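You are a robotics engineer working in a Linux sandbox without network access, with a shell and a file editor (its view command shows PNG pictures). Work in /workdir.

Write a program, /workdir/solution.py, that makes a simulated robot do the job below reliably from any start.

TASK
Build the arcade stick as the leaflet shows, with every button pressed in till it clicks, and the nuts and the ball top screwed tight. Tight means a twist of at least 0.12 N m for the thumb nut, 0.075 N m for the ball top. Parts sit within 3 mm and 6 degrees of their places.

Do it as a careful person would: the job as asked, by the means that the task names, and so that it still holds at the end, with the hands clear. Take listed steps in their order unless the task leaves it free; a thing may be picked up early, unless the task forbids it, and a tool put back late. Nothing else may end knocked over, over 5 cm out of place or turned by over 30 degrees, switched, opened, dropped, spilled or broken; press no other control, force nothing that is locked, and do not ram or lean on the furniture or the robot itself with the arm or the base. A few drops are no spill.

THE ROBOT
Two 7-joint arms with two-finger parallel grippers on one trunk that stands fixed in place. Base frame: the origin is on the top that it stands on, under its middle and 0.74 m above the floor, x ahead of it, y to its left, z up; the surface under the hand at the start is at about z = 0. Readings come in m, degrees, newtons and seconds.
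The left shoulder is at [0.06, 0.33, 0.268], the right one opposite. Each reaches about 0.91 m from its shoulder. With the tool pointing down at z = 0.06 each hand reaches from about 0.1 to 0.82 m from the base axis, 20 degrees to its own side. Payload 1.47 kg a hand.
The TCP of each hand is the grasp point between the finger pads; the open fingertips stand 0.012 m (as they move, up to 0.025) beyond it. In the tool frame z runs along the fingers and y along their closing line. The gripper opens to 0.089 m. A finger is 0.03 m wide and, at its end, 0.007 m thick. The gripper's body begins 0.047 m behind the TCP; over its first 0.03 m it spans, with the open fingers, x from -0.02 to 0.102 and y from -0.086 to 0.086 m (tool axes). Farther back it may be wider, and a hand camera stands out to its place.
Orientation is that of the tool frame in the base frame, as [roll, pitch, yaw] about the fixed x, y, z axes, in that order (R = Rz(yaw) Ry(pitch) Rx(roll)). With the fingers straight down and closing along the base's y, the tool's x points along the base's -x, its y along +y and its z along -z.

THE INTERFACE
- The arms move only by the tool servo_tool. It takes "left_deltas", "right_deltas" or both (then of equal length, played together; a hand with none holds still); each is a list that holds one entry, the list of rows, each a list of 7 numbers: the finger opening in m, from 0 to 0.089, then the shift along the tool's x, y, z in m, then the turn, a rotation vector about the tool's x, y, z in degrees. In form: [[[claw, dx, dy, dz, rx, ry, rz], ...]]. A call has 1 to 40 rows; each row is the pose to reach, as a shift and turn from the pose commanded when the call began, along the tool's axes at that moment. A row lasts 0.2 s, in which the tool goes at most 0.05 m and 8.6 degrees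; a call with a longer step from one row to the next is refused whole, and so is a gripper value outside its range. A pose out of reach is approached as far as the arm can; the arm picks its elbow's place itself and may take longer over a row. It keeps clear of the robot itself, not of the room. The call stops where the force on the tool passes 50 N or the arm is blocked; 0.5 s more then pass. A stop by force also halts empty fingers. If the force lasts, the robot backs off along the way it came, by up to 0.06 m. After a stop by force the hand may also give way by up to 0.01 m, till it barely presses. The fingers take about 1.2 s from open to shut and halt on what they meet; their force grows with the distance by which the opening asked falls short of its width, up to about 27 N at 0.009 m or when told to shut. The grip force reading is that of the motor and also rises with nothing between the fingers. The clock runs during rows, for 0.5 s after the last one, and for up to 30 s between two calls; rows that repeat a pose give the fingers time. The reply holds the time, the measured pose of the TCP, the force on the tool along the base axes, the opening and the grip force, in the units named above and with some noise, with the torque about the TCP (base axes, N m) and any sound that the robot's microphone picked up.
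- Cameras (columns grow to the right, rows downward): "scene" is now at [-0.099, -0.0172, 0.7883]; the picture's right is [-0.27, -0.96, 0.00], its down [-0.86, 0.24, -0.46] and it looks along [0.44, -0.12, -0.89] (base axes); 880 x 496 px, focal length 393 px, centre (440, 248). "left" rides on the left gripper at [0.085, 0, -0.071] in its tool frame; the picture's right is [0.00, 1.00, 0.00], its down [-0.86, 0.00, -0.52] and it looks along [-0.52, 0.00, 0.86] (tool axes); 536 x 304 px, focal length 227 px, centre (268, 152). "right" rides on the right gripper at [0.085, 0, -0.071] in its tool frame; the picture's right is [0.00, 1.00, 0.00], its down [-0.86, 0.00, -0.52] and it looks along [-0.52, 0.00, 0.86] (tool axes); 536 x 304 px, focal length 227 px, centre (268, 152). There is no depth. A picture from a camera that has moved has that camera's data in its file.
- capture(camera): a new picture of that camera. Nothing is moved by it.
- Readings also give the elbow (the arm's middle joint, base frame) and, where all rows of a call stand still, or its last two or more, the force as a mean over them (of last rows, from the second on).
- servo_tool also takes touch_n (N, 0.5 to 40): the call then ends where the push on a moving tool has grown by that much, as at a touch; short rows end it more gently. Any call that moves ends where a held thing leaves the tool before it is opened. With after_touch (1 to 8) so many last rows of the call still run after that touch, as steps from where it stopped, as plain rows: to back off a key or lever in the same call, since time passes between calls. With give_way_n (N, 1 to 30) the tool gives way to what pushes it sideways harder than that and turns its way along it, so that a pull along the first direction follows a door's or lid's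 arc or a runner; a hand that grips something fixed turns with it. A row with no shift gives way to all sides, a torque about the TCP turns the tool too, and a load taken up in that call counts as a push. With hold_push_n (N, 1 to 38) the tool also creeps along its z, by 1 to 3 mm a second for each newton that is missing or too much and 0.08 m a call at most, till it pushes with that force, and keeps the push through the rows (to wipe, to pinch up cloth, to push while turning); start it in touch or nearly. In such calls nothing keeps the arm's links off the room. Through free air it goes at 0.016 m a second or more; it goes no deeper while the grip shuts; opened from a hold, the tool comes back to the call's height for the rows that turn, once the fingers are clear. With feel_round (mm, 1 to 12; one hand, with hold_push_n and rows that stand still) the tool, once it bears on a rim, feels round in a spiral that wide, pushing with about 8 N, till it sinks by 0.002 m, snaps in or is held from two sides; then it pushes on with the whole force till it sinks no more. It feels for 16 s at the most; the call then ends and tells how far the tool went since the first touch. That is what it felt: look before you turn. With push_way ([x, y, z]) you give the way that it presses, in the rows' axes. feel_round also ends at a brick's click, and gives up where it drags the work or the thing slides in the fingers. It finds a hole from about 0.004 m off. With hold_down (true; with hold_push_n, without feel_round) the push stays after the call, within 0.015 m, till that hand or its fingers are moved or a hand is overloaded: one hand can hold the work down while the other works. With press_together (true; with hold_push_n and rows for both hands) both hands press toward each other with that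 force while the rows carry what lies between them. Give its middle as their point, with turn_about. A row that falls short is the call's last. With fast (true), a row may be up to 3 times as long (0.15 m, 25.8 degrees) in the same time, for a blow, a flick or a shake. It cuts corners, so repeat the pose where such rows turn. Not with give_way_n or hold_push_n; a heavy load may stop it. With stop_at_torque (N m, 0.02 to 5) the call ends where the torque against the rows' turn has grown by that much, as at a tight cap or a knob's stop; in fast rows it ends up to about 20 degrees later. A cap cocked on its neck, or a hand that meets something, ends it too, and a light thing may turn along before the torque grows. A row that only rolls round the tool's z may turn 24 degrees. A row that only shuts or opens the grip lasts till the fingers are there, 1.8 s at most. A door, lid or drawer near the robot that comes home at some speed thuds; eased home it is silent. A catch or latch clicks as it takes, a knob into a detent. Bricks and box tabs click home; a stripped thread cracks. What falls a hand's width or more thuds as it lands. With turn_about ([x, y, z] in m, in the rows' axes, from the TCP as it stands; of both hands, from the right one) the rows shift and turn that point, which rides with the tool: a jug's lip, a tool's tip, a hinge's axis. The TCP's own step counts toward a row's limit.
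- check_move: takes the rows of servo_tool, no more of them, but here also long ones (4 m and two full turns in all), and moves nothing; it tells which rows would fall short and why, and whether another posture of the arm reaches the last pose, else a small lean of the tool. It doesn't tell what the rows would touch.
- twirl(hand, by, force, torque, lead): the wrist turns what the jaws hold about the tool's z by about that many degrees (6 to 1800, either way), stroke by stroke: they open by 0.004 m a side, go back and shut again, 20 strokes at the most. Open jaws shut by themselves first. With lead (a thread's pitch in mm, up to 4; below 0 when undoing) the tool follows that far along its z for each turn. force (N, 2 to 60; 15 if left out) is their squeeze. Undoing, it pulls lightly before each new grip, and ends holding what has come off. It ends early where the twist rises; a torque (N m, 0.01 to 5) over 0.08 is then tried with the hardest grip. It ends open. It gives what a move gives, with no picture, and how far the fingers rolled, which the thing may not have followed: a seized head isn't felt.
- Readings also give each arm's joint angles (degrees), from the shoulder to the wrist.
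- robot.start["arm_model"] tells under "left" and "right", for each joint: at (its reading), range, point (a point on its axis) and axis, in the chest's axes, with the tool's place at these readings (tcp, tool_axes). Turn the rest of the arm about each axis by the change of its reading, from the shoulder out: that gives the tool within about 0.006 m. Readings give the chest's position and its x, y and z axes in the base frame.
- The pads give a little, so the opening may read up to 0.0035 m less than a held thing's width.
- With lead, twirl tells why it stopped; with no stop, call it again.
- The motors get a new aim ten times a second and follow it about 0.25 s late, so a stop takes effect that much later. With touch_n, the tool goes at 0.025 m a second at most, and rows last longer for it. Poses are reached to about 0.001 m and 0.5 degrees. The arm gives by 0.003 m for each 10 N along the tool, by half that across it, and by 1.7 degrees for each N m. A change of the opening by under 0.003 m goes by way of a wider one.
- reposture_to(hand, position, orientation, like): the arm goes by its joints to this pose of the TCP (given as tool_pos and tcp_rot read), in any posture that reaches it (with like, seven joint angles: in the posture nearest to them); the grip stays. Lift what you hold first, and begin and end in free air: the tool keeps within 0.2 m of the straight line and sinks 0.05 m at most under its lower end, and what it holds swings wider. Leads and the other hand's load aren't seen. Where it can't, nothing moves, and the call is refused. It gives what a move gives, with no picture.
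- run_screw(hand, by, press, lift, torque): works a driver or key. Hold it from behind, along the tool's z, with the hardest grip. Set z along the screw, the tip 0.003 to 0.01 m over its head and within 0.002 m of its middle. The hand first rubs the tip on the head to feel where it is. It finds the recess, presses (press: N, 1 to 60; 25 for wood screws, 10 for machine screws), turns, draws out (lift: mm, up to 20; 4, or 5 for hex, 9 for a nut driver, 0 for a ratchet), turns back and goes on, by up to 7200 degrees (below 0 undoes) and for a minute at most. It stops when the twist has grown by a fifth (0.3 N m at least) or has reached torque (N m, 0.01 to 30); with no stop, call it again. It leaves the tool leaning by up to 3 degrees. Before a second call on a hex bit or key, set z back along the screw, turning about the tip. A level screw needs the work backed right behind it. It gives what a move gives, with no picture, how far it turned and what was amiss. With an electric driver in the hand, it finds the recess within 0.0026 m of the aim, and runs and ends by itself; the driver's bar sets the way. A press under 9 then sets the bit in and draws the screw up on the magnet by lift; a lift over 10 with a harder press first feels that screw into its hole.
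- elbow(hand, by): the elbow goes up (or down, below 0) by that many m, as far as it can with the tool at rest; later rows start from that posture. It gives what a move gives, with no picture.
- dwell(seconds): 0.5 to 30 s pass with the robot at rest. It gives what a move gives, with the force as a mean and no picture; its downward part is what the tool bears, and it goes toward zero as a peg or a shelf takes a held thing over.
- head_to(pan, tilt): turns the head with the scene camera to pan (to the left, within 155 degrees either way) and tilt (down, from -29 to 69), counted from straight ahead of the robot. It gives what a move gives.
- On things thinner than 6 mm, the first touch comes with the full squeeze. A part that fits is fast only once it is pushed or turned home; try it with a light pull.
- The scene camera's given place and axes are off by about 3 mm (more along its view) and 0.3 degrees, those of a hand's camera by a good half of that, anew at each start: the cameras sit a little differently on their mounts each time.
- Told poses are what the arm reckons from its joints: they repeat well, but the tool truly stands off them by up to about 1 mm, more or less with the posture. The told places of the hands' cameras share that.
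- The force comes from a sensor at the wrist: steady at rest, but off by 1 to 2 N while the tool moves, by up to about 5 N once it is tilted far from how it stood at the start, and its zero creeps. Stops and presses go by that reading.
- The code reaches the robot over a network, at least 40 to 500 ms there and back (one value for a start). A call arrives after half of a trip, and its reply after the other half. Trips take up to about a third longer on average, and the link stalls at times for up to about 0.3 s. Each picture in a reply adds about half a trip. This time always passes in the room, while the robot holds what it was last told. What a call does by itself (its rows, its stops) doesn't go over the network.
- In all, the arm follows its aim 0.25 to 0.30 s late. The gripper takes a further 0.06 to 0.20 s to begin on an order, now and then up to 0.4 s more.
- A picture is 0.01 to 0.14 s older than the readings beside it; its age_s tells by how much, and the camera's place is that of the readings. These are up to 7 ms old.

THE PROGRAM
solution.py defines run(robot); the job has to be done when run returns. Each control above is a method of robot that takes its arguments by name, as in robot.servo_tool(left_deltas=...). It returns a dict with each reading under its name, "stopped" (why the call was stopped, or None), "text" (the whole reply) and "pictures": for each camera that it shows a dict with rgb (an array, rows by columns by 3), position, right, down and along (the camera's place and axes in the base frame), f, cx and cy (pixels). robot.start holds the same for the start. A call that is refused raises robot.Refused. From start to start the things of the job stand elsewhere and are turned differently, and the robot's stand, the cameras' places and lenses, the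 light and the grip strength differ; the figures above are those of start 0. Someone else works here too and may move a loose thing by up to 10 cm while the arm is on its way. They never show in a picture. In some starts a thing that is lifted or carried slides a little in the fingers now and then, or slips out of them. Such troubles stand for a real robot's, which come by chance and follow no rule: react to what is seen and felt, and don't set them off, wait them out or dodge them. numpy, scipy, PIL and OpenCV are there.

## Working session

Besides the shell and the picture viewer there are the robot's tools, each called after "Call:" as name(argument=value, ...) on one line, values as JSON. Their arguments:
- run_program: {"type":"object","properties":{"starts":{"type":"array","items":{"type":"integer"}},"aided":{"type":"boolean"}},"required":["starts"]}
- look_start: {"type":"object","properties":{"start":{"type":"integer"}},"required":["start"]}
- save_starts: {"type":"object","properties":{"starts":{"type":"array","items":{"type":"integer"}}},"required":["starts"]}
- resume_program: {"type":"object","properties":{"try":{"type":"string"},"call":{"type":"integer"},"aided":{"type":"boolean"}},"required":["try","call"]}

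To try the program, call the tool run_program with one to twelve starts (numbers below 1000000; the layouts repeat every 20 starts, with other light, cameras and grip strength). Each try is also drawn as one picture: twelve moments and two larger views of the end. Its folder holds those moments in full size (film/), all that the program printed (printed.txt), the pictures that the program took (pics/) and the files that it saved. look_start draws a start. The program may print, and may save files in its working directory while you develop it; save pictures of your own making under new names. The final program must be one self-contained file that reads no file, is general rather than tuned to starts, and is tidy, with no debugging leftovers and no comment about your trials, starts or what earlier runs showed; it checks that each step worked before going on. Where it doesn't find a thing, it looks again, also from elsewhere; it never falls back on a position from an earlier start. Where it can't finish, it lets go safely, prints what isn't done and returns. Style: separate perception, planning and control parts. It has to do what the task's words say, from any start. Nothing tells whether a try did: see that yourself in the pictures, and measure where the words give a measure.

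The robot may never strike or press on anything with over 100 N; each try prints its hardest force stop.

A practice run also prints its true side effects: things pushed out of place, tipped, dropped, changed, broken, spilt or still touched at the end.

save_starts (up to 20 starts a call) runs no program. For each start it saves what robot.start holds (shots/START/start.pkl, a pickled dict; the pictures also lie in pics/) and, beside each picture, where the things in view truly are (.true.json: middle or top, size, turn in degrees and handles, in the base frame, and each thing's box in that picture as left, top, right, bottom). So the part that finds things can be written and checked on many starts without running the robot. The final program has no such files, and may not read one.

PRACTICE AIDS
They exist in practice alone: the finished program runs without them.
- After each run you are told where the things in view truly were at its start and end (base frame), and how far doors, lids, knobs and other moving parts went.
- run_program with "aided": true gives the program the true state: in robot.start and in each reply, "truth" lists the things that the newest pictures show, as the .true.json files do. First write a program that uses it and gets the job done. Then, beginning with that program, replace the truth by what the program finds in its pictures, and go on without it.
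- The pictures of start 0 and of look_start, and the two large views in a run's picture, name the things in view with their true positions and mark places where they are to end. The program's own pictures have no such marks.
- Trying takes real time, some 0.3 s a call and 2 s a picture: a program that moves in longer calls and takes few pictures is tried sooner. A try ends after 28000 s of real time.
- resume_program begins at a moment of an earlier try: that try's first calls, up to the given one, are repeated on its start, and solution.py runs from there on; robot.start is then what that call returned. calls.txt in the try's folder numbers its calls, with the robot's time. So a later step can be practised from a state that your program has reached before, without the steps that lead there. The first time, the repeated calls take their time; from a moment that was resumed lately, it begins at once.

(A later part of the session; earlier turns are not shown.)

```bash
cd /workdir && cat src/control.py src/job.py
```

```text
from grasps import *
# ============================================================================
# Control: the arms
# ============================================================================

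OUT_OF_REACH = 'the place is out of reach'


class Trouble(Exception):
    """A step did not work out."""


class Arm:
    """One arm's moves. It keeps track of the commanded pose, which the rows are relative to."""

    def __init__(self, link, side):
        self.link = link
        self.side = side
        self.kin = Kinematics(link.robot.start['arm_model'][side], np.array(link.reply['chest position']))
        self.aim = self.pose
        self.opening = FULL_OPEN

    def reading(self, name):
        return np.array(self.link.reply[f'{self.side}_{name}'])

    @property
    def pose(self):
        return Pose(self.reading('tool_pos'), Rotation.from_euler('xyz', self.reading('tcp_rot'), degrees=True).as_matrix())

    @property
    def q(self):
        return self.reading('joint angles')

    @property
    def width(self):
        return float(self.reading('width'))

    @property
    def force(self):
        return self.reading('force')

    def spheres(self):
        centres, radii = self.kin.spheres(self.q, np.vstack([PALM_SPHERES, finger_spheres(self.width)]))
        return np.c_[centres, radii]

    def aim_for(self, pose):
        """The pose to command so that the tool comes to stand at `pose`, given how far it stands off its aim now."""
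        return pose.shifted(self.aim.p - self.pose.p)

    def call(self, name, **arguments):
        """Runs a control that leaves the tool wherever it ends."""
        reply = self.link.call(name, hand=self.side, **arguments)
        self.aim = self.pose
        return reply

    def play(self, poses, opening=None, **options):
        """Sends the tool through `poses`, one row each; returns why it stopped early, or None."""
        opening = self.opening if opening is None else float(np.clip(opening, 0, FULL_OPEN))
        back = self.aim.inverse()
        rows = [[opening, *map(float, back(p.p)), *map(float, turn_of(back.R @ p.R))] for p in poses]
        reply = self.link.call('servo_tool', **{f'{self.side}_deltas': [rows]}, **options)
        self.opening = opening
        short = 'out of reach' in reply['text'] and norm(self.pose.p - poses[-1].p) > 0.002
        stopped = reply['stopped'] or (OUT_OF_REACH if short else None)
        self.aim = self.pose if stopped or 'hold_push_n' in options else poses[-1]
        return stopped

    def line(self, start, goal, step):
        turn = turn_of(goal.R @ start.R.T)
        count = int(max(1, np.ceil(norm(goal.p - start.p) / step), np.ceil(norm(turn) / 8)))
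        return [Pose(start.p + (goal.p - start.p) * t, rot_vec(turn * t) @ start.R) for t in np.arange(1, count + 1) / count]

    def move(self, *goals, opening=None, step=0.04, rest=0, **options):
        """Straight moves through `goals`, followed by `rest` rows at rest."""
        poses = [self.aim]
        for goal in goals:
            poses += self.line(poses[-1], goal, step)
        return self.play(poses[1:] + poses[-1:] * rest, opening, **options)

    def shift(self, by, **options):
        return self.move(self.aim.shifted(np.asarray(by, float)), **options)

    def roll(self, degrees, lead=0.0, start=None):
        """Poses that turn the tool about its z and advance it by `lead` per turn; the first rows give the fingers time."""
        angles = np.r_[np.sign(degrees) * np.array([0.5, 1]), np.linspace(0, degrees, int(abs(degrees) / 23.5) + 2)[1:]]
        return [(start or self.aim) @ Pose((0, 0, lead * angle / 360), rot_z(angle)) for angle in angles]

    def grip(self, opening):
        return self.play([self.aim], opening)

    def reposture(self, q, pose=None):
        pose = self.kin.tool(q) if pose is None else pose
        reply = self.call('reposture_to', position=pose.p.tolist(), like=q.tolist(),
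                          orientation=Rotation.from_matrix(pose.R).as_euler('xyz', degrees=True).tolist())
        if not reply['stopped']:
            self.aim = pose
        return reply['stopped']


class Link:
    """The line to the robot; it remembers the newest readings."""

    def __init__(self, robot):
        self.robot = robot
        self.reply = robot.start
        self.clicks = 0

    def call(self, name, **arguments):
        self.reply = {**self.reply, **getattr(self.robot, name)(**arguments)}
        heard = [line for line in self.reply['text'].splitlines() if line.startswith('heard')]
        self.clicks += any('snap' in line or 'click' in line for line in heard)
        self.calls = getattr(self, 'calls', 0) + 1  # DEV
        if self.reply['time'] > TIME_CAP: raise SystemError('time cap')  # DEV
        extra = [l for l in self.reply['text'].split('\n') if not l.startswith(('left_', 'right_', 'chest', 'head', 'time', 'left j', 'right j', 'taken'))]  # DEV
        extra = [l.split('; the commanded')[0].replace('(right hand): the force on the tool changed by as much as was asked', 'touch') for l in extra]  # DEV
        if name != 'capture' and any(extra): log('     #', self.calls, name, self.reply['time'], extra, np.array(self.reply['right_force']))  # DEV
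        return self.reply
TIME_CAP = 2200  # DEV
def truth(worker, kind, pose):  # DEV
    things = [t for t in worker.link.reply.get('truth') or [] if t['name'].endswith(kind.name)]  # DEV
    if not things: return ''  # DEV
    t = min(things, key=lambda t: norm(np.array(t['centre'][:2]) - pose.p[:2]))  # DEV
    return f"TRUE {(np.array(t['centre']) * 1000).round().astype(int).tolist()} yaw {t.get('yaw')} tilt {t.get('tilt')} z {t.get('foot_top_z')}"  # DEV
def dump(worker, shot):  # DEV
    import pickle  # DEV
    state = dict(reply={k: v for k, v in worker.link.reply.items() if k not in ('pictures', 'text')}, correction=worker.correction, rest=worker.planner.rest_of_robot, spheres=worker.arm.spheres()[:len(worker.arm.kin.link_of)],  # DEV
                 case=worker.scene.case and (worker.scene.case.p, worker.scene.case.R), room=(worker.scene.room.wall_y, worker.scene.room.leaflets), load=worker.load and (worker.load.kind.name, worker.load.in_hand.p, worker.load.in_hand.R),  # DEV
                 mounted=[(k.name, s.p) for k, s in worker.scene.mounted], loose=[(p.kind.name, p.pose.p, p.pose.R, p.merit, p.grain, p.fallen) for p in worker.scene.loose], homes=[(k.name, p.p, p.R) for k, p in worker.scene.homes.items()], upset=[k.name for k in worker.scene.upset], truth=worker.link.reply.get('truth'))  # DEV
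    with open('states.pkl', 'ab') as out: pickle.dump((worker.link.calls, state), out)  # DEV
from skills import *
# ============================================================================
# Control: the job
# ============================================================================

STEPS = ([(LEVER, LEVER_AT), (BOARD, BOARD_AT), (PANEL, (0, 0))] + [(NUT, stud) for stud in STUDS]
         + [(kind, hole) for kind, holes in ((TEAL, TEAL_HOLES), (ORANGE, ORANGE_HOLES), (WHITE, WHITE_HOLES)) for hole in holes]
         + [(SLEEVE, LEVER_AT), (WASHER, LEVER_AT), (BALL, LEVER_AT)])


class Job:
    """Surveys the table and mounts the parts in the leaflet's order."""

    IDLE_POSTURE = np.array([-25.0, -30, 0, 125, 0, 85, 0])
    ATTEMPTS = 6
    PATIENCE = 600.0

    def __init__(self, robot):
        self.link = Link(robot)
        self.arm, self.idle_arm = Arm(self.link, 'right'), Arm(self.link, 'left')
        spheres = self.arm.spheres()
        nearest_wall = min((spheres[:, 1] - spheres[:, 3]).min() - 0.005, self.arm.kin.shoulder[1] - 0.15)
        self.scene = Scene(Room(nearest_wall, [(-1.0, 1.0, 0.48)]))
        self.worker = None
        self.tried = None
        self.deadline = 0.0

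    def run(self):
        try:
            self.park_idle_arm()
            self.persist(self.survey)
            for kind, spot in STEPS:
                log('STEP', kind.name, spot, self.link.calls, self.link.reply['time'])  # DEV
                self.persist(self.mount, kind, seat_at(kind, spot))
            print('The arcade stick is built.')
        except (Trouble, self.link.robot.Refused) as trouble:
            left = ', '.join(kind.name for kind, _ in STEPS[len(self.scene.mounted):])
            print(f'Stopped because {trouble}. Not done: {left}.')
        self.withdraw()

    def persist(self, step, *arguments):
        """Runs a step; where it goes wrong, lifts the hand clear and runs it again."""
        self.deadline = self.link.reply['time'] + self.PATIENCE
        for attempt in range(self.ATTEMPTS):
            try:
                if attempt:
                    self.worker.rise_to(0.17)
                return step(*arguments)
            except (Trouble, self.link.robot.Refused) as trouble:
                log('TROUBLE', trouble, self.link.calls)  # DEV
                print('trouble:', trouble, self.link.calls)  # DEV
                if attempt == self.ATTEMPTS - 1 or self.link.reply['time'] > self.deadline:
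                    raise

    def mind_the_time(self):
        if self.link.reply['time'] > self.deadline:
            raise Trouble('a step makes no headway')

    # ---- finding things ----

    def park_idle_arm(self):
        planner = Planner(self.idle_arm.kin, self.scene, np.vstack([HEAD_POLE, self.arm.spheres()]))
        for q in planner.route(self.idle_arm.q, self.IDLE_POSTURE, FULL_OPEN, self.scene.solids()) or [self.IDLE_POSTURE]:
            self.idle_arm.reposture(q)
        self.worker = Worker(self.link, self.scene, self.arm, self.idle_arm)

    def survey(self):
        """Finds the wall, the leaflets and the case, sets the camera by the panel, and maps the parts."""
        pictures = self.find_room()
        closer = list(self.sweep())
        pictures += closer
        self.scene.room.leaflets = find_leaflets(pictures, 0.45) or self.scene.room.leaflets
        self.scene.case, self.scene.loose = None, []
        panel = find_panel(pictures, least=0.2)
        if panel is None:
            raise Trouble('the panel was not found')
        self.worker.calibrate(panel.pose)
        for picture in pictures:
            picture.correct(self.worker.correction)
        case = find_case(pictures)
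        if case is None:
            raise Trouble('the case was not found')
        self.scene.case = case.pose
        self.scene.room.wall_y = find_wall(closer, self.scene.room.wall_y + 0.025) or self.scene.room.wall_y
        for picture in pictures:
            self.scene.update(picture, PANEL)
        further = self.sweep(0.05)
        while any(map(self.scene.lacking, LOOSE_KINDS)) and (picture := next(further, None)):
            self.scene.update(picture)
        log('room', self.scene.room.wall_y, np.array(self.scene.room.leaflets).tolist(), 'case', self.scene.case.p / MM, self.scene.case.yaw)  # DEV
        for kind in LOOSE_KINDS: log('  ', kind.name, kind.count, [(*(p.pose.p[:2] / MM).round().astype(int).tolist(), round(p.merit, 2)) for p in self.scene.loose if p.kind is kind])  # DEV

    def find_room(self):
        pictures, beyond = [], self.arm.kin.shoulder[1] - 0.09
        self.arm.grip(Worker.SHUT)
        for y, distance in ((-0.3, 0.45), (-0.5, 0.5)):
            pictures.append(self.worker.picture_from((0.33, y, 0), distance))
            wall = find_wall(pictures, beyond)
            if wall is not None:
                break
        self.scene.room = Room(-0.85 if wall is None else wall + 0.005, find_leaflets(pictures, 0.45) or self.scene.room.leaflets)
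        return pictures

    def look_at(self, places):
        """Yields pictures from above those of these places that the arm can reach."""
        for x, y in places:
            self.mind_the_time()
            if self.arm.opening > Worker.SHUT:
                self.arm.grip(Worker.SHUT)
            plan = self.worker.plan(views(np.array([x, y, 0]), 0.29), self.arm.width, 0.0)
            if plan is not None:
                self.worker.travel(*plan)
                yield self.worker.picture()

    def sweep(self, shift=0.0):
        """Yields pictures that cover the table from the wall to the far side of the kit."""
        rows = self.scene.room.wall_y + np.array([0.61, 0.375, 0.14]) + shift
        return self.look_at([(0.4 - shift, y) for y in rows] + [(0.14 + shift, y) for y in rows[::-1]])

    def examine(self, picture, kind):
        """Looks closely at what may be a stray part of this kind in the picture; returns whether one was found."""
        fresh = (place for place in self.scene.strays(picture, kind) if not self.scene.is_decoy(kind, place))
        for place in itertools.islice(fresh, 2):
            if self.scene.identify(self.worker.pictures_round(place, 0.19 + kind.reach), kind, place):
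                log('   ', truth(self.worker, kind, self.scene.loose[-1].pose))  # DEV
                return True
        return False

    def seek_lost(self, kind):
        """Looks for the part round the place where it was lost."""
        near, self.worker.lost_at = self.worker.lost_at[:2], None
        log('SEEK', kind.name, near / MM, self.link.calls)  # DEV
        for picture in self.look_at(near + [(0, 0), (0.1, -0.06), (-0.1, 0.06)]):
            if self.examine(picture, kind):
                return

    # ---- mounting ----

    def go_for(self, kind, reluctance):
        """Hovers over a part of this kind; where none is known or in reach, looks the table over from several places."""
        if self.worker.lost_at is not None:
            self.seek_lost(kind)
        sweeps = itertools.chain(self.sweep(0.05), self.sweep())
        out_of_reach = []
        while True:
            for part in self.scene.candidates(kind):
                reached = None if part in out_of_reach else self.worker.approach(part, reluctance)
                if reached is not None:
                    return (part, *reached)
                out_of_reach.append(part)
            picture = next(sweeps, None)
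            if picture is None:
                raise Trouble(f'no {kind.name} is to be seen within reach')
            self.scene.update(picture)
            if self.scene.lacking(kind):
                self.examine(picture, kind)

    def fetch(self, kind):
        """Ends with a part of this kind held the way it is put in."""
        reluctance = 3
        for _ in range(8):
            part, site, manner = self.go_for(kind, reluctance)
            if part.kind is not kind:
                self.scene.update(self.worker.picture())
            elif self.worker.take(part, site, manner):
                if manner.direct:
                    return
                self.worker.set_down()
                reluctance = 20
        raise Trouble(f'the {kind.name} could not be taken')

    def mount(self, kind, seat):
        """Puts a part into its seat, unless an earlier attempt left it there, makes it fast and checks it."""
        worker, clicks, pose = self.worker, self.link.clicks, None
        if self.tried is seat and worker.load is None:
            site, stroke = worker.hover_over(kind, seat)
            pose = self.find_in_seat(kind, seat) or self.find_in_seat(kind, entry_to(kind, seat))
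        if pose is None:
            if worker.load is None:
                self.fetch(kind)
            self.tried = seat
            site, stroke = worker.insert(seat)
            pose = self.arm.pose @ worker.load.in_hand
            if kind not in THREADS:
                worker.release(0.005 if kind is BOARD else 0.007)
        if kind in THREADS:
            worker.screw(kind, pose, stroke)
        elif kind in BUTTONS:
            worker.press(pose.raised(seat.p[2] - pose.p[2]), clicks)
        worker.rise_to(site.work.p[2] + 0.04)
        if self.find_in_seat(kind, seat) is None:
            log('   DOUBT', truth(worker, kind, self.scene.case @ seat))  # DEV
            if 0:  # DEV
                raise Trouble(f'the {kind.name} is not in its seat')
        self.scene.mounted.append((kind, seat))
        worker.rise_to(site.hover.p[2])

    def find_in_seat(self, kind, seat):
        picture = self.worker.picture()
        if kind is not PANEL:
            self.scene.track_case(picture.without(self.scene.showing(kind, seat)))
        return self.scene.locate(picture, kind, seat)

    def withdraw(self):
        """Leaves the hand empty and high above the work."""
        try:
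            if self.worker.load is not None:
                self.worker.set_down()
            self.worker.rise_to(0.2)
        except (Trouble, self.link.robot.Refused) as trouble:
            print(f'The hand could not withdraw: {trouble}.')


def run(robot):
    Job(robot).run()
```

```bash
cd /workdir && cat src/skills.py
```

```text
from control import *
# ============================================================================
# Control: the skills of the working hand
# ============================================================================

@dataclass
class Load:
    """The part in the hand, its pose in the tool frame, and the tool's pose when it was taken."""
    kind: Kind
    in_hand: Pose
    taken: Pose


@dataclass
class Thread:
    """A screwed part's pitch (m), its squeeze (m) while it is run down, and the twist (N m) to tighten it to."""
    lead: float
    squeeze: float
    twist: float


THREADS = {NUT: Thread(0.0008, 0.0045, 0.18), BALL: Thread(0.001, 0.004, 0.13)}


class Worker:
    """The right hand with its camera: goes places, looks, takes parts and puts them in.

    `lost_at` is the place round which a part has to be sought, after it fell or was not where it had been.
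    """

    CARRY_HEIGHT = 0.13
    PICK_RISE = 0.095
    STROKES = (280.0, 160.0)
    SHUT = 0.004

    def __init__(self, link, scene, arm, idle_arm):
        self.link = link
        self.scene = scene
        self.arm = arm
        self.idle_arm = idle_arm
        self.planner = Planner(arm.kin, scene, np.vstack([HEAD_POLE, idle_arm.spheres()]))
        self.correction = np.zeros(7)
        self.load = None
        self.lost_at = None

    # ---- looking ----

    def picture(self):
        self.link.call('dwell', seconds=0.5)
        shot = self.link.call('capture', camera=self.arm.side)['pictures'][self.arm.side]
        links = self.arm.spheres()[:len(self.arm.kin.link_of)]
        fingers = [self.arm.pose(piece) for piece in finger_pieces(self.arm.width)]
        log('  picture', self.link.calls, self.link.reply['time'], self.arm.pose.p / MM, self.arm.q.round())  # DEV
        dump(self, shot)  # DEV
        return Picture(shot, self.correction, np.vstack([self.planner.rest_of_robot, links]), fingers)

    def picture_from(self, target, distance):
        aside = (-38, 38) if self.load and self.load.kind is PANEL else (0,)
        self.visit(views(np.asarray(target, float), distance, aside), self.arm.width, 0.0)
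        return self.picture()

    def pictures_round(self, target, distance):
        """Up to three close pictures of a place, each from another side."""
        options, pictures = views(target, distance, (0, -32, 32), best_pitch=0), []
        self.arm.grip(FULL_OPEN)
        while options and len(pictures) < 3 and (plan := self.plan(options, FULL_OPEN, 0.0)):
            self.travel(*plan)
            pictures.append(self.picture())
            options = [(tool, cost) for tool, cost in options if norm(tool(CAMERA_IN_TOOL.p) - pictures[-1].eye) > 0.6 * distance]
        return pictures

    def calibrate(self, panel):
        """Finds how the camera truly sits on the hand, from pictures of the panel taken while the tool rolls."""
        spots = [panel((x, y, 0.13)) for x in (-0.03, 0.03) for y in (-0.03, 0.03)]
        self.visit([(Pose(p, tool_down(heading)), 0.0) for p in spots for heading in range(0, 360, 30)], FULL_OPEN, 0.0, spin=110)
        pictures = []
        for turn in (-110, 110, 110):
            self.arm.play(self.arm.roll(turn), FULL_OPEN)
            pictures.append(self.picture())
        self.arm.play(self.arm.roll(-110))
        fit = find_panel(pictures, least=0.15)
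        if fit is not None:
            fit = refine(pictures, PANEL.shape, fit.pose, SLIDE_AND_TURN + CAMERA, (8, 5, 3, 2, 1.5, 1.5), count=400)
            log('calibration', pictures[0].correction, fit.pose.p / MM, fit.pose.yaw, fit.quality, fit.seen)  # DEV
        if fit is None or fit.quality < 0.55:
            raise Trouble('the panel was not seen well enough to set the camera by')
        self.correction = pictures[0].correction
        self.scene.add_panel(fit)

    # ---- going places ----

    def plan(self, options, width, rise, spin=0.0, without=None, slanted=False):
        """The best site among `options` that there is a route to, and that route; or None."""
        load = self.load and load_spheres(self.load.kind, self.load.in_hand)
        sites = self.planner.sites(options, self.arm.q, width, self.scene.solids(without), rise, load, spin, slanted)
        for site in itertools.islice(sites, 8):
            route = self.planner.route(self.arm.q, site.q, max(width, self.arm.width), self.scene.solids(), load)
            if route is not None:
                return site, route
        return None

    def travel(self, site, route):
        for q in route:
            self.go_by_joints(q, site.hover if q is route[-1] else None)
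        return site

    def go_by_joints(self, q, pose=None, halvings=3):
        """One leg of a route. A leg that is refused is cut in two; from one that is blocked, the arm backs out."""
        start = self.arm.q
        try:
            stopped = self.arm.reposture(q, pose)
        except self.link.robot.Refused:
            log('   refused', self.arm.q.round(), q.round())  # DEV
            if not halvings:
                self.planner.shunned.append(q)
                raise
            self.go_by_joints((start + q) / 2, None, halvings - 1)
            return self.go_by_joints(q, pose, halvings - 1)
        if np.abs(self.arm.q - q).max() > 12 or stopped: log('   posture off', self.arm.q.round(1), q.round())  # DEV
        self.check(None)
        if stopped:
            self.planner.shunned.append(q)
            self.arm.reposture(self.arm.q + (start - self.arm.q) * min(1.0, 15 / np.abs(start - self.arm.q).max(initial=1)))
            self.check(stopped)
        if norm(np.subtract(*self.arm.kin.spheres([self.arm.q, q], PALM_SPHERES)[0])).max() > 0.08:
            self.planner.shunned.append(q)
            raise Trouble('the arm took another posture than planned')

    def visit(self, options, width, rise, spin=0.0):
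        """Goes to hover over one of the tool poses in `options`."""
        plan = self.plan(options, width, rise, spin)
        if plan is None:
            raise Trouble('there is no free way to the place')
        return self.travel(*plan)

    def check(self, stopped):
        """Makes sure that a move through free air ended well and that the load is still there."""
        if self.load and self.arm.width < self.arm.opening + 0.003:
            kind = self.load.kind
            self.lose(kind, (self.arm.pose @ self.load.in_hand).p)
            self.arm.grip(self.arm.opening + 0.018)
            raise Trouble(f'the {kind.name} slipped out of the fingers')
        if stopped:
            self.planner.shunned += [self.arm.q] * ('left the tool' not in stopped)
            raise Trouble(f'the arm was stopped: {stopped}')

    def lose(self, kind, place):
        """Notes that a part lies somewhere round `place`, in any stance."""
        self.load, self.lost_at = None, place * (1, 1, 0)
        self.scene.upset.add(kind)

    def rise_to(self, height, way_up=UP):
        """Lifts the tool till the TCP is at `height`."""
        if height > self.arm.aim.p[2]:
            self.check(self.arm.shift((height - self.arm.aim.p[2]) * way_up, step=0.025))

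    def sink(self, goal, free, touch, way_up=UP):
        """Goes over `goal`, then down: briskly till `free` above it, and on by feel. Returns the height that is left."""
        height = self.arm.aim.p[2] - goal.p[2]
        free = min(free, height)
        self.check(self.arm.move(goal.shifted(height * way_up), goal.shifted(free * way_up), step=0.02))
        aim = self.arm.aim_for(goal)
        stopped = self.arm.move(aim.shifted(max(free - 0.002, 0) * way_up), aim, step=0.004, touch_n=touch)
        left = self.arm.pose.p[2] - goal.p[2]
        self.check(stopped if stopped == OUT_OF_REACH and left > 0.0035 else None)
        return left

    # ---- taking and setting down ----

    def approach(self, part, reluctance):
        """Hovers over the part with the fingers ready; returns the site and the manner of taking it, or None."""
        plans = []
        for manner in manners(part, reluctance):
            if all(cost > manner.cost + 2 + min(extra for _, extra in manner.options) for cost, *_ in plans):
                plan = self.plan(manner.options, manner.width + manner.play, self.PICK_RISE, without=part, slanted=not manner.direct)
                plans += [(plan[0].cost + manner.cost, plan, manner)] if plan else []
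        if not plans:
            log(' no grasp', part.kind.name, part.pose.p / MM)  # DEV
            return None
        _, plan, manner = min(plans, key=lambda entry: entry[0])
        site = self.travel(*plan)
        self.arm.grip(manner.width + manner.play)
        log(' approach', part.kind.name, part.pose.p / MM, 'leaning' * (not manner.direct), round(180 - site.work.tilt), round(site.cost, 1), manner.width, manner.play)  # DEV
        return site, manner

    def take(self, part, site, manner):
        """Looks at the part from the site and lifts it; returns False if it isn't there as expected."""
        kind, expected, opening = part.kind, part.pose, self.arm.opening
        part = self.scene.confirm(self.picture(), part)
        if part is None:
            log('   not there')  # DEV
            self.lost_at = expected.p * (1, 1, 0) if self.scene.lacking(kind) else None
            return False
        turn = float(wrap(Pose(R=part.pose.R @ expected.R.T).yaw, kind.symmetry or 360)) if part.turn_shows else 0.0
        motion = upright(part.pose.p, turn) @ Pose(-expected.p)
        goal = motion @ site.work
        log('   seen', part.pose.p / MM, round(turn, 1), round(part.merit, 2), truth(self, kind, part.pose))  # DEV
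        if abs(turn) > 12 or not self.planner.can_sink(self.arm.q, goal.p - site.hover.p, site.way_up, opening, self.scene.solids(part)):
            log('   replan')  # DEV
            return False
        if self.sink(goal, part.solids()[0].top - lowest_finger(goal, manner.width) + 0.014, 5, site.way_up) < 0.003:
            self.arm.grip(manner.width - 0.012)
            log('   grip', self.arm.width, (self.arm.pose.p - goal.p) / MM)  # DEV
            if abs(self.arm.width - manner.width) < (0.003 if part.standing else 0.005):
                self.load = Load(kind, self.arm.pose.inverse() @ motion @ expected, self.arm.pose)
            else:
                self.arm.grip(opening)
        else: log('   sink short', (self.arm.pose.p - goal.p) / MM)  # DEV
        self.scene.take(part)
        if self.load is None:
            self.lose(kind, part.pose.p)
        self.rise_to(site.hover.p[2], site.way_up)
        return self.load is not None

    def release(self, play):
        self.load = None
        self.arm.grip(self.arm.width + play)

    def set_down(self):
        """Lays the panel back on its stand, and any other part on a free spot of the table, as upright as it can."""
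        load, play = self.load, HANDLING[self.load.kind].play
        if load.kind is PANEL and PANEL in self.scene.homes:
            site = self.visit([(self.scene.homes[PANEL] @ load.in_hand.inverse(), 0.0)], self.arm.width + play, self.PICK_RISE)
        else:
            site = self.hover_over_free_spot(play)
        self.sink(site.work.raised(-0.002), 0.014, 3)
        pose = self.arm.pose @ load.in_hand
        log('   set down', pose.p / MM, round(pose.tilt), round(180 - site.work.tilt), 'fall', round(corners(load.kind, pose)[:, 2].min() / MM, 1))  # DEV
        self.release(play)
        if load.kind in self.scene.upset:
            self.lose(load.kind, pose.p)
        else:
            self.scene.loose.append(Part(load.kind, upright(pose.p * (1, 1, 0), pose.yaw), 2.0, 0.002, fallen=load.kind in STAND_HEIGHT))
        self.rise_to(site.hover.p[2], site.way_up)

    def hover_over_free_spot(self, play):
        kind, in_hand = self.load.kind, self.load.in_hand
        for _ in range(3):
            spots = free_spots(self.scene, kind, self.arm.pose.p, 3 if kind not in self.scene.upset else 7)
            plans = (self.plan([(upright(spot, turn) @ tool, cost) for spot, cost in spots for turn in range(0, 360, 30)],
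                               self.arm.width + play, self.PICK_RISE) for tool, _ in footings(kind, self.load.taken, in_hand))
            plan = next(filter(None, plans), None)
            if plan is None:
                break
            site = self.travel(*plan)
            self.scene.update(self.past_load(self.picture()), kind)
            if room_at(self.scene, (site.work @ in_hand).p) > kind.reach + 0.01:
                return site
        raise Trouble('there is no free spot on the table')

    def past_load(self, picture):
        """The picture with the held part masked out."""
        return picture.without(self.load.kind.shape.placed(self.arm.pose @ self.load.in_hand).pieces) if self.load else picture

    # ---- putting in ----

    def sight_load(self, picture):
        """Measures how the part lies in the fingers; one that hangs askew is set down."""
        kind, tool = self.load.kind, self.arm.pose
        fit = sight_held(picture, kind, tool @ self.load.in_hand)
        log('   held', ((tool.inverse() @ fit.pose).p - self.load.in_hand.p) / MM, fit.pose.p / MM, round(fit.pose.yaw, 1), 'lean', round(fit.pose.tilt, 1), round(fit.quality, 2), round(fit.seen, 2), truth(self, kind, fit.pose))  # DEV
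        if fit.quality > 0.3:
            self.load.in_hand = tool.inverse() @ fit.pose
        if fit.quality <= 0.3 or fit.pose.tilt > 5:
            self.put_aside(f'the {kind.name} hangs askew in the fingers')

    def put_aside(self, reason):
        """Sets the held part down, to be looked at and taken anew."""
        self.scene.upset.add(self.load.kind)
        self.set_down()
        raise Trouble(reason)

    def sight_case(self, picture):
        """Brings the case's pose up to date; returns False if it had to be sought anew from above."""
        if self.scene.track_case(self.past_load(picture)):
            return True
        for x, y in ((0, 0), (0.05, 0.07), (0.05, -0.07)):
            if self.scene.refind_case(self.past_load(self.picture_from(self.scene.case.p + (x, y, 0), 0.36))):
                return False
        raise Trouble('the case is not to be seen')

    def hover_over(self, kind, seat):
        """Goes over a seat, with its part or without. Returns the site and the stroke that the tool is free to roll there."""
        handling, entry = HANDLING[kind], self.scene.case @ entry_to(kind, seat)
        tools = placings(kind, entry, self.load.in_hand) if self.load else [tool for tool, _ in grasps(kind, entry)]
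        options, width = with_view_of(self.scene, tools), handling.width + (0.009 if kind in THREADS else 0.002)
        plans = [(self.plan(options, width, self.CARRY_HEIGHT - handling.enters, stroke / 2), stroke)
                 for stroke in (self.STROKES if kind in THREADS else (0.0,))]
        plans = [(plan[0].cost - stroke / 40, plan, stroke) for plan, stroke in plans if plan]
        if not plans:
            raise Trouble(f'there is no free way to the seat of the {kind.name}')
        _, plan, stroke = min(plans, key=lambda entry: entry[0])
        log(' hover', kind.name, round(plan[0].cost, 1), stroke)  # DEV
        return self.travel(*plan), stroke

    def insert(self, seat):
        """Lowers the held part into its seat, as far as it goes in the fingers. Returns the site and the stroke."""
        kind, site = self.load.kind, None
        entry = entry_to(kind, seat)
        for _ in range(3):
            if site is None:
                if kind is PANEL and not self.peek_past_panel(entry):
                    continue
                site, stroke = self.hover_over(kind, seat)
            picture = self.picture()
            self.sight_load(picture)
            if kind is not PANEL and not self.sight_case(picture):
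                site = None
                continue
            held, target = self.arm.pose @ self.load.in_hand, self.scene.case @ entry
            turn = float(wrap(target.yaw - held.yaw, kind.symmetry)) if kind.symmetry else 0.0
            goal = upright(target.p, turn) @ Pose(-held.p) @ Pose(self.arm.pose.p, self.arm.aim.R)
            if self.lower_in(goal, HANDLING[kind]):
                return site, stroke
            self.rise_to(site.hover.p[2])
        return self.put_aside(f'the {kind.name} does not go in')

    def peek_past_panel(self, entry):
        """The held panel hides the case from above, so the case is sighted from beside it."""
        shifts = [(0, 0.11, 0), (0, -0.11, 0), (0.12, 0, 0)]
        options = [(self.scene.case @ entry.shifted(shift) @ self.load.in_hand.inverse(), 0.0) for shift in shifts]
        self.visit([(tool.raised(self.CARRY_HEIGHT - entry.p[2]), cost) for tool, cost in options], self.arm.width, 0.0)
        return self.sight_case(self.picture())

    def lower_in(self, goal, handling):
        """Sinks the part to `goal`; where it catches on a rim, pushes a little harder and then feels round for the way in."""
        def left():
            self.check(None)
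            return self.arm.pose.p[2] - goal.p[2]

        beyond, near_enough, on_a_rim = 0.001, 0.0028, 0.0045
        self.sink(goal.raised(-beyond), handling.meets - handling.enters + beyond + 0.007, 3)
        for feel in (False, True):
            if left() > near_enough or not feel: log('   left', round(left() / MM, 1), (self.arm.pose.p - goal.p)[:2] / MM, truth(self, self.load.kind, self.arm.pose @ self.load.in_hand))  # DEV
            if feel and left() > on_a_rim:
                self.arm.play([self.arm.aim] * 2, hold_push_n=8, feel_round=3, push_way=(-UP @ self.arm.aim.R).tolist())
            if left() > near_enough:
                self.arm.shift(-(left() + beyond) * UP, step=0.002, touch_n=7)
        return left() < near_enough

    def press(self, button, clicks):
        """Presses the button that rests in its hole with the shut fingers; `clicks` were heard before it was put there."""
        over = Pose(button.raised(TEAL.height + fingertip(self.SHUT)).p, self.arm.aim.R)
        self.check(self.arm.move(over.raised(0.022), step=0.02))
        self.arm.grip(self.SHUT)
        for force in (7, 14, 25):
            left = self.sink(over.raised(-0.012), 0.019, force) - 0.012
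            log('   press', force, self.link.clicks - clicks, round(left / MM, 1))  # DEV
            self.check(self.arm.move(over.raised(0.007), step=0.01))
            if self.link.clicks > clicks:
                break
        if abs(left) > 0.0025:
            raise Trouble('the button did not go home')

    def screw(self, kind, pose, stroke):
        """Runs the part that stands on its thread at `pose` down stroke by stroke, and tightens it."""
        handling, thread = HANDLING[kind], THREADS[kind]
        loose, middle = handling.width + 0.009, Pose(pinch(kind, pose, 0, 0).p, self.arm.aim.R)
        way = pose.p[2] - handling.seat
        self.load = None
        self.arm.grip(loose)
        if self.sink(middle, 0.02, 5) > 0.003:
            raise Trouble(f'the fingers do not get round the {kind.name}')

        def roll_back_to(angle):
            now = (middle.inverse() @ self.arm.aim).yaw
            self.check(self.arm.play(self.arm.roll(angle - now, start=middle @ Pose(R=rot_z(now))), loose))

        for _ in range(int(1.7 * (handling.enters - handling.seat) / thread.lead * 360 / stroke) + 3):
            roll_back_to(-stroke / 2)
            stopped = self.arm.play(self.arm.roll(stroke, thread.lead * (way > 0)), handling.width - thread.squeeze, stop_at_torque=0.07)
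            if abs(self.arm.width - handling.width) > 0.003:
                raise Trouble(f'the {kind.name} is not between the fingers')
            advance = thread.lead * (way > 0) * ((middle.inverse() @ self.arm.aim).yaw + stroke / 2) / 360
            middle, way = middle.raised(-advance), way - advance
            if stopped:
                log('   strokes', _ + 1, round(way / MM, 1), truth(self, kind, self.arm.pose))  # DEV
                roll_back_to(-stroke / 4)
                reply = self.arm.call('twirl', by=60, force=15, torque=thread.twist, lead=thread.lead / MM)
                self.arm.grip(loose)
                if 'rose to the torque' in reply['text']:
                    return
        raise Trouble(f'the {kind.name} does not get tight')
```

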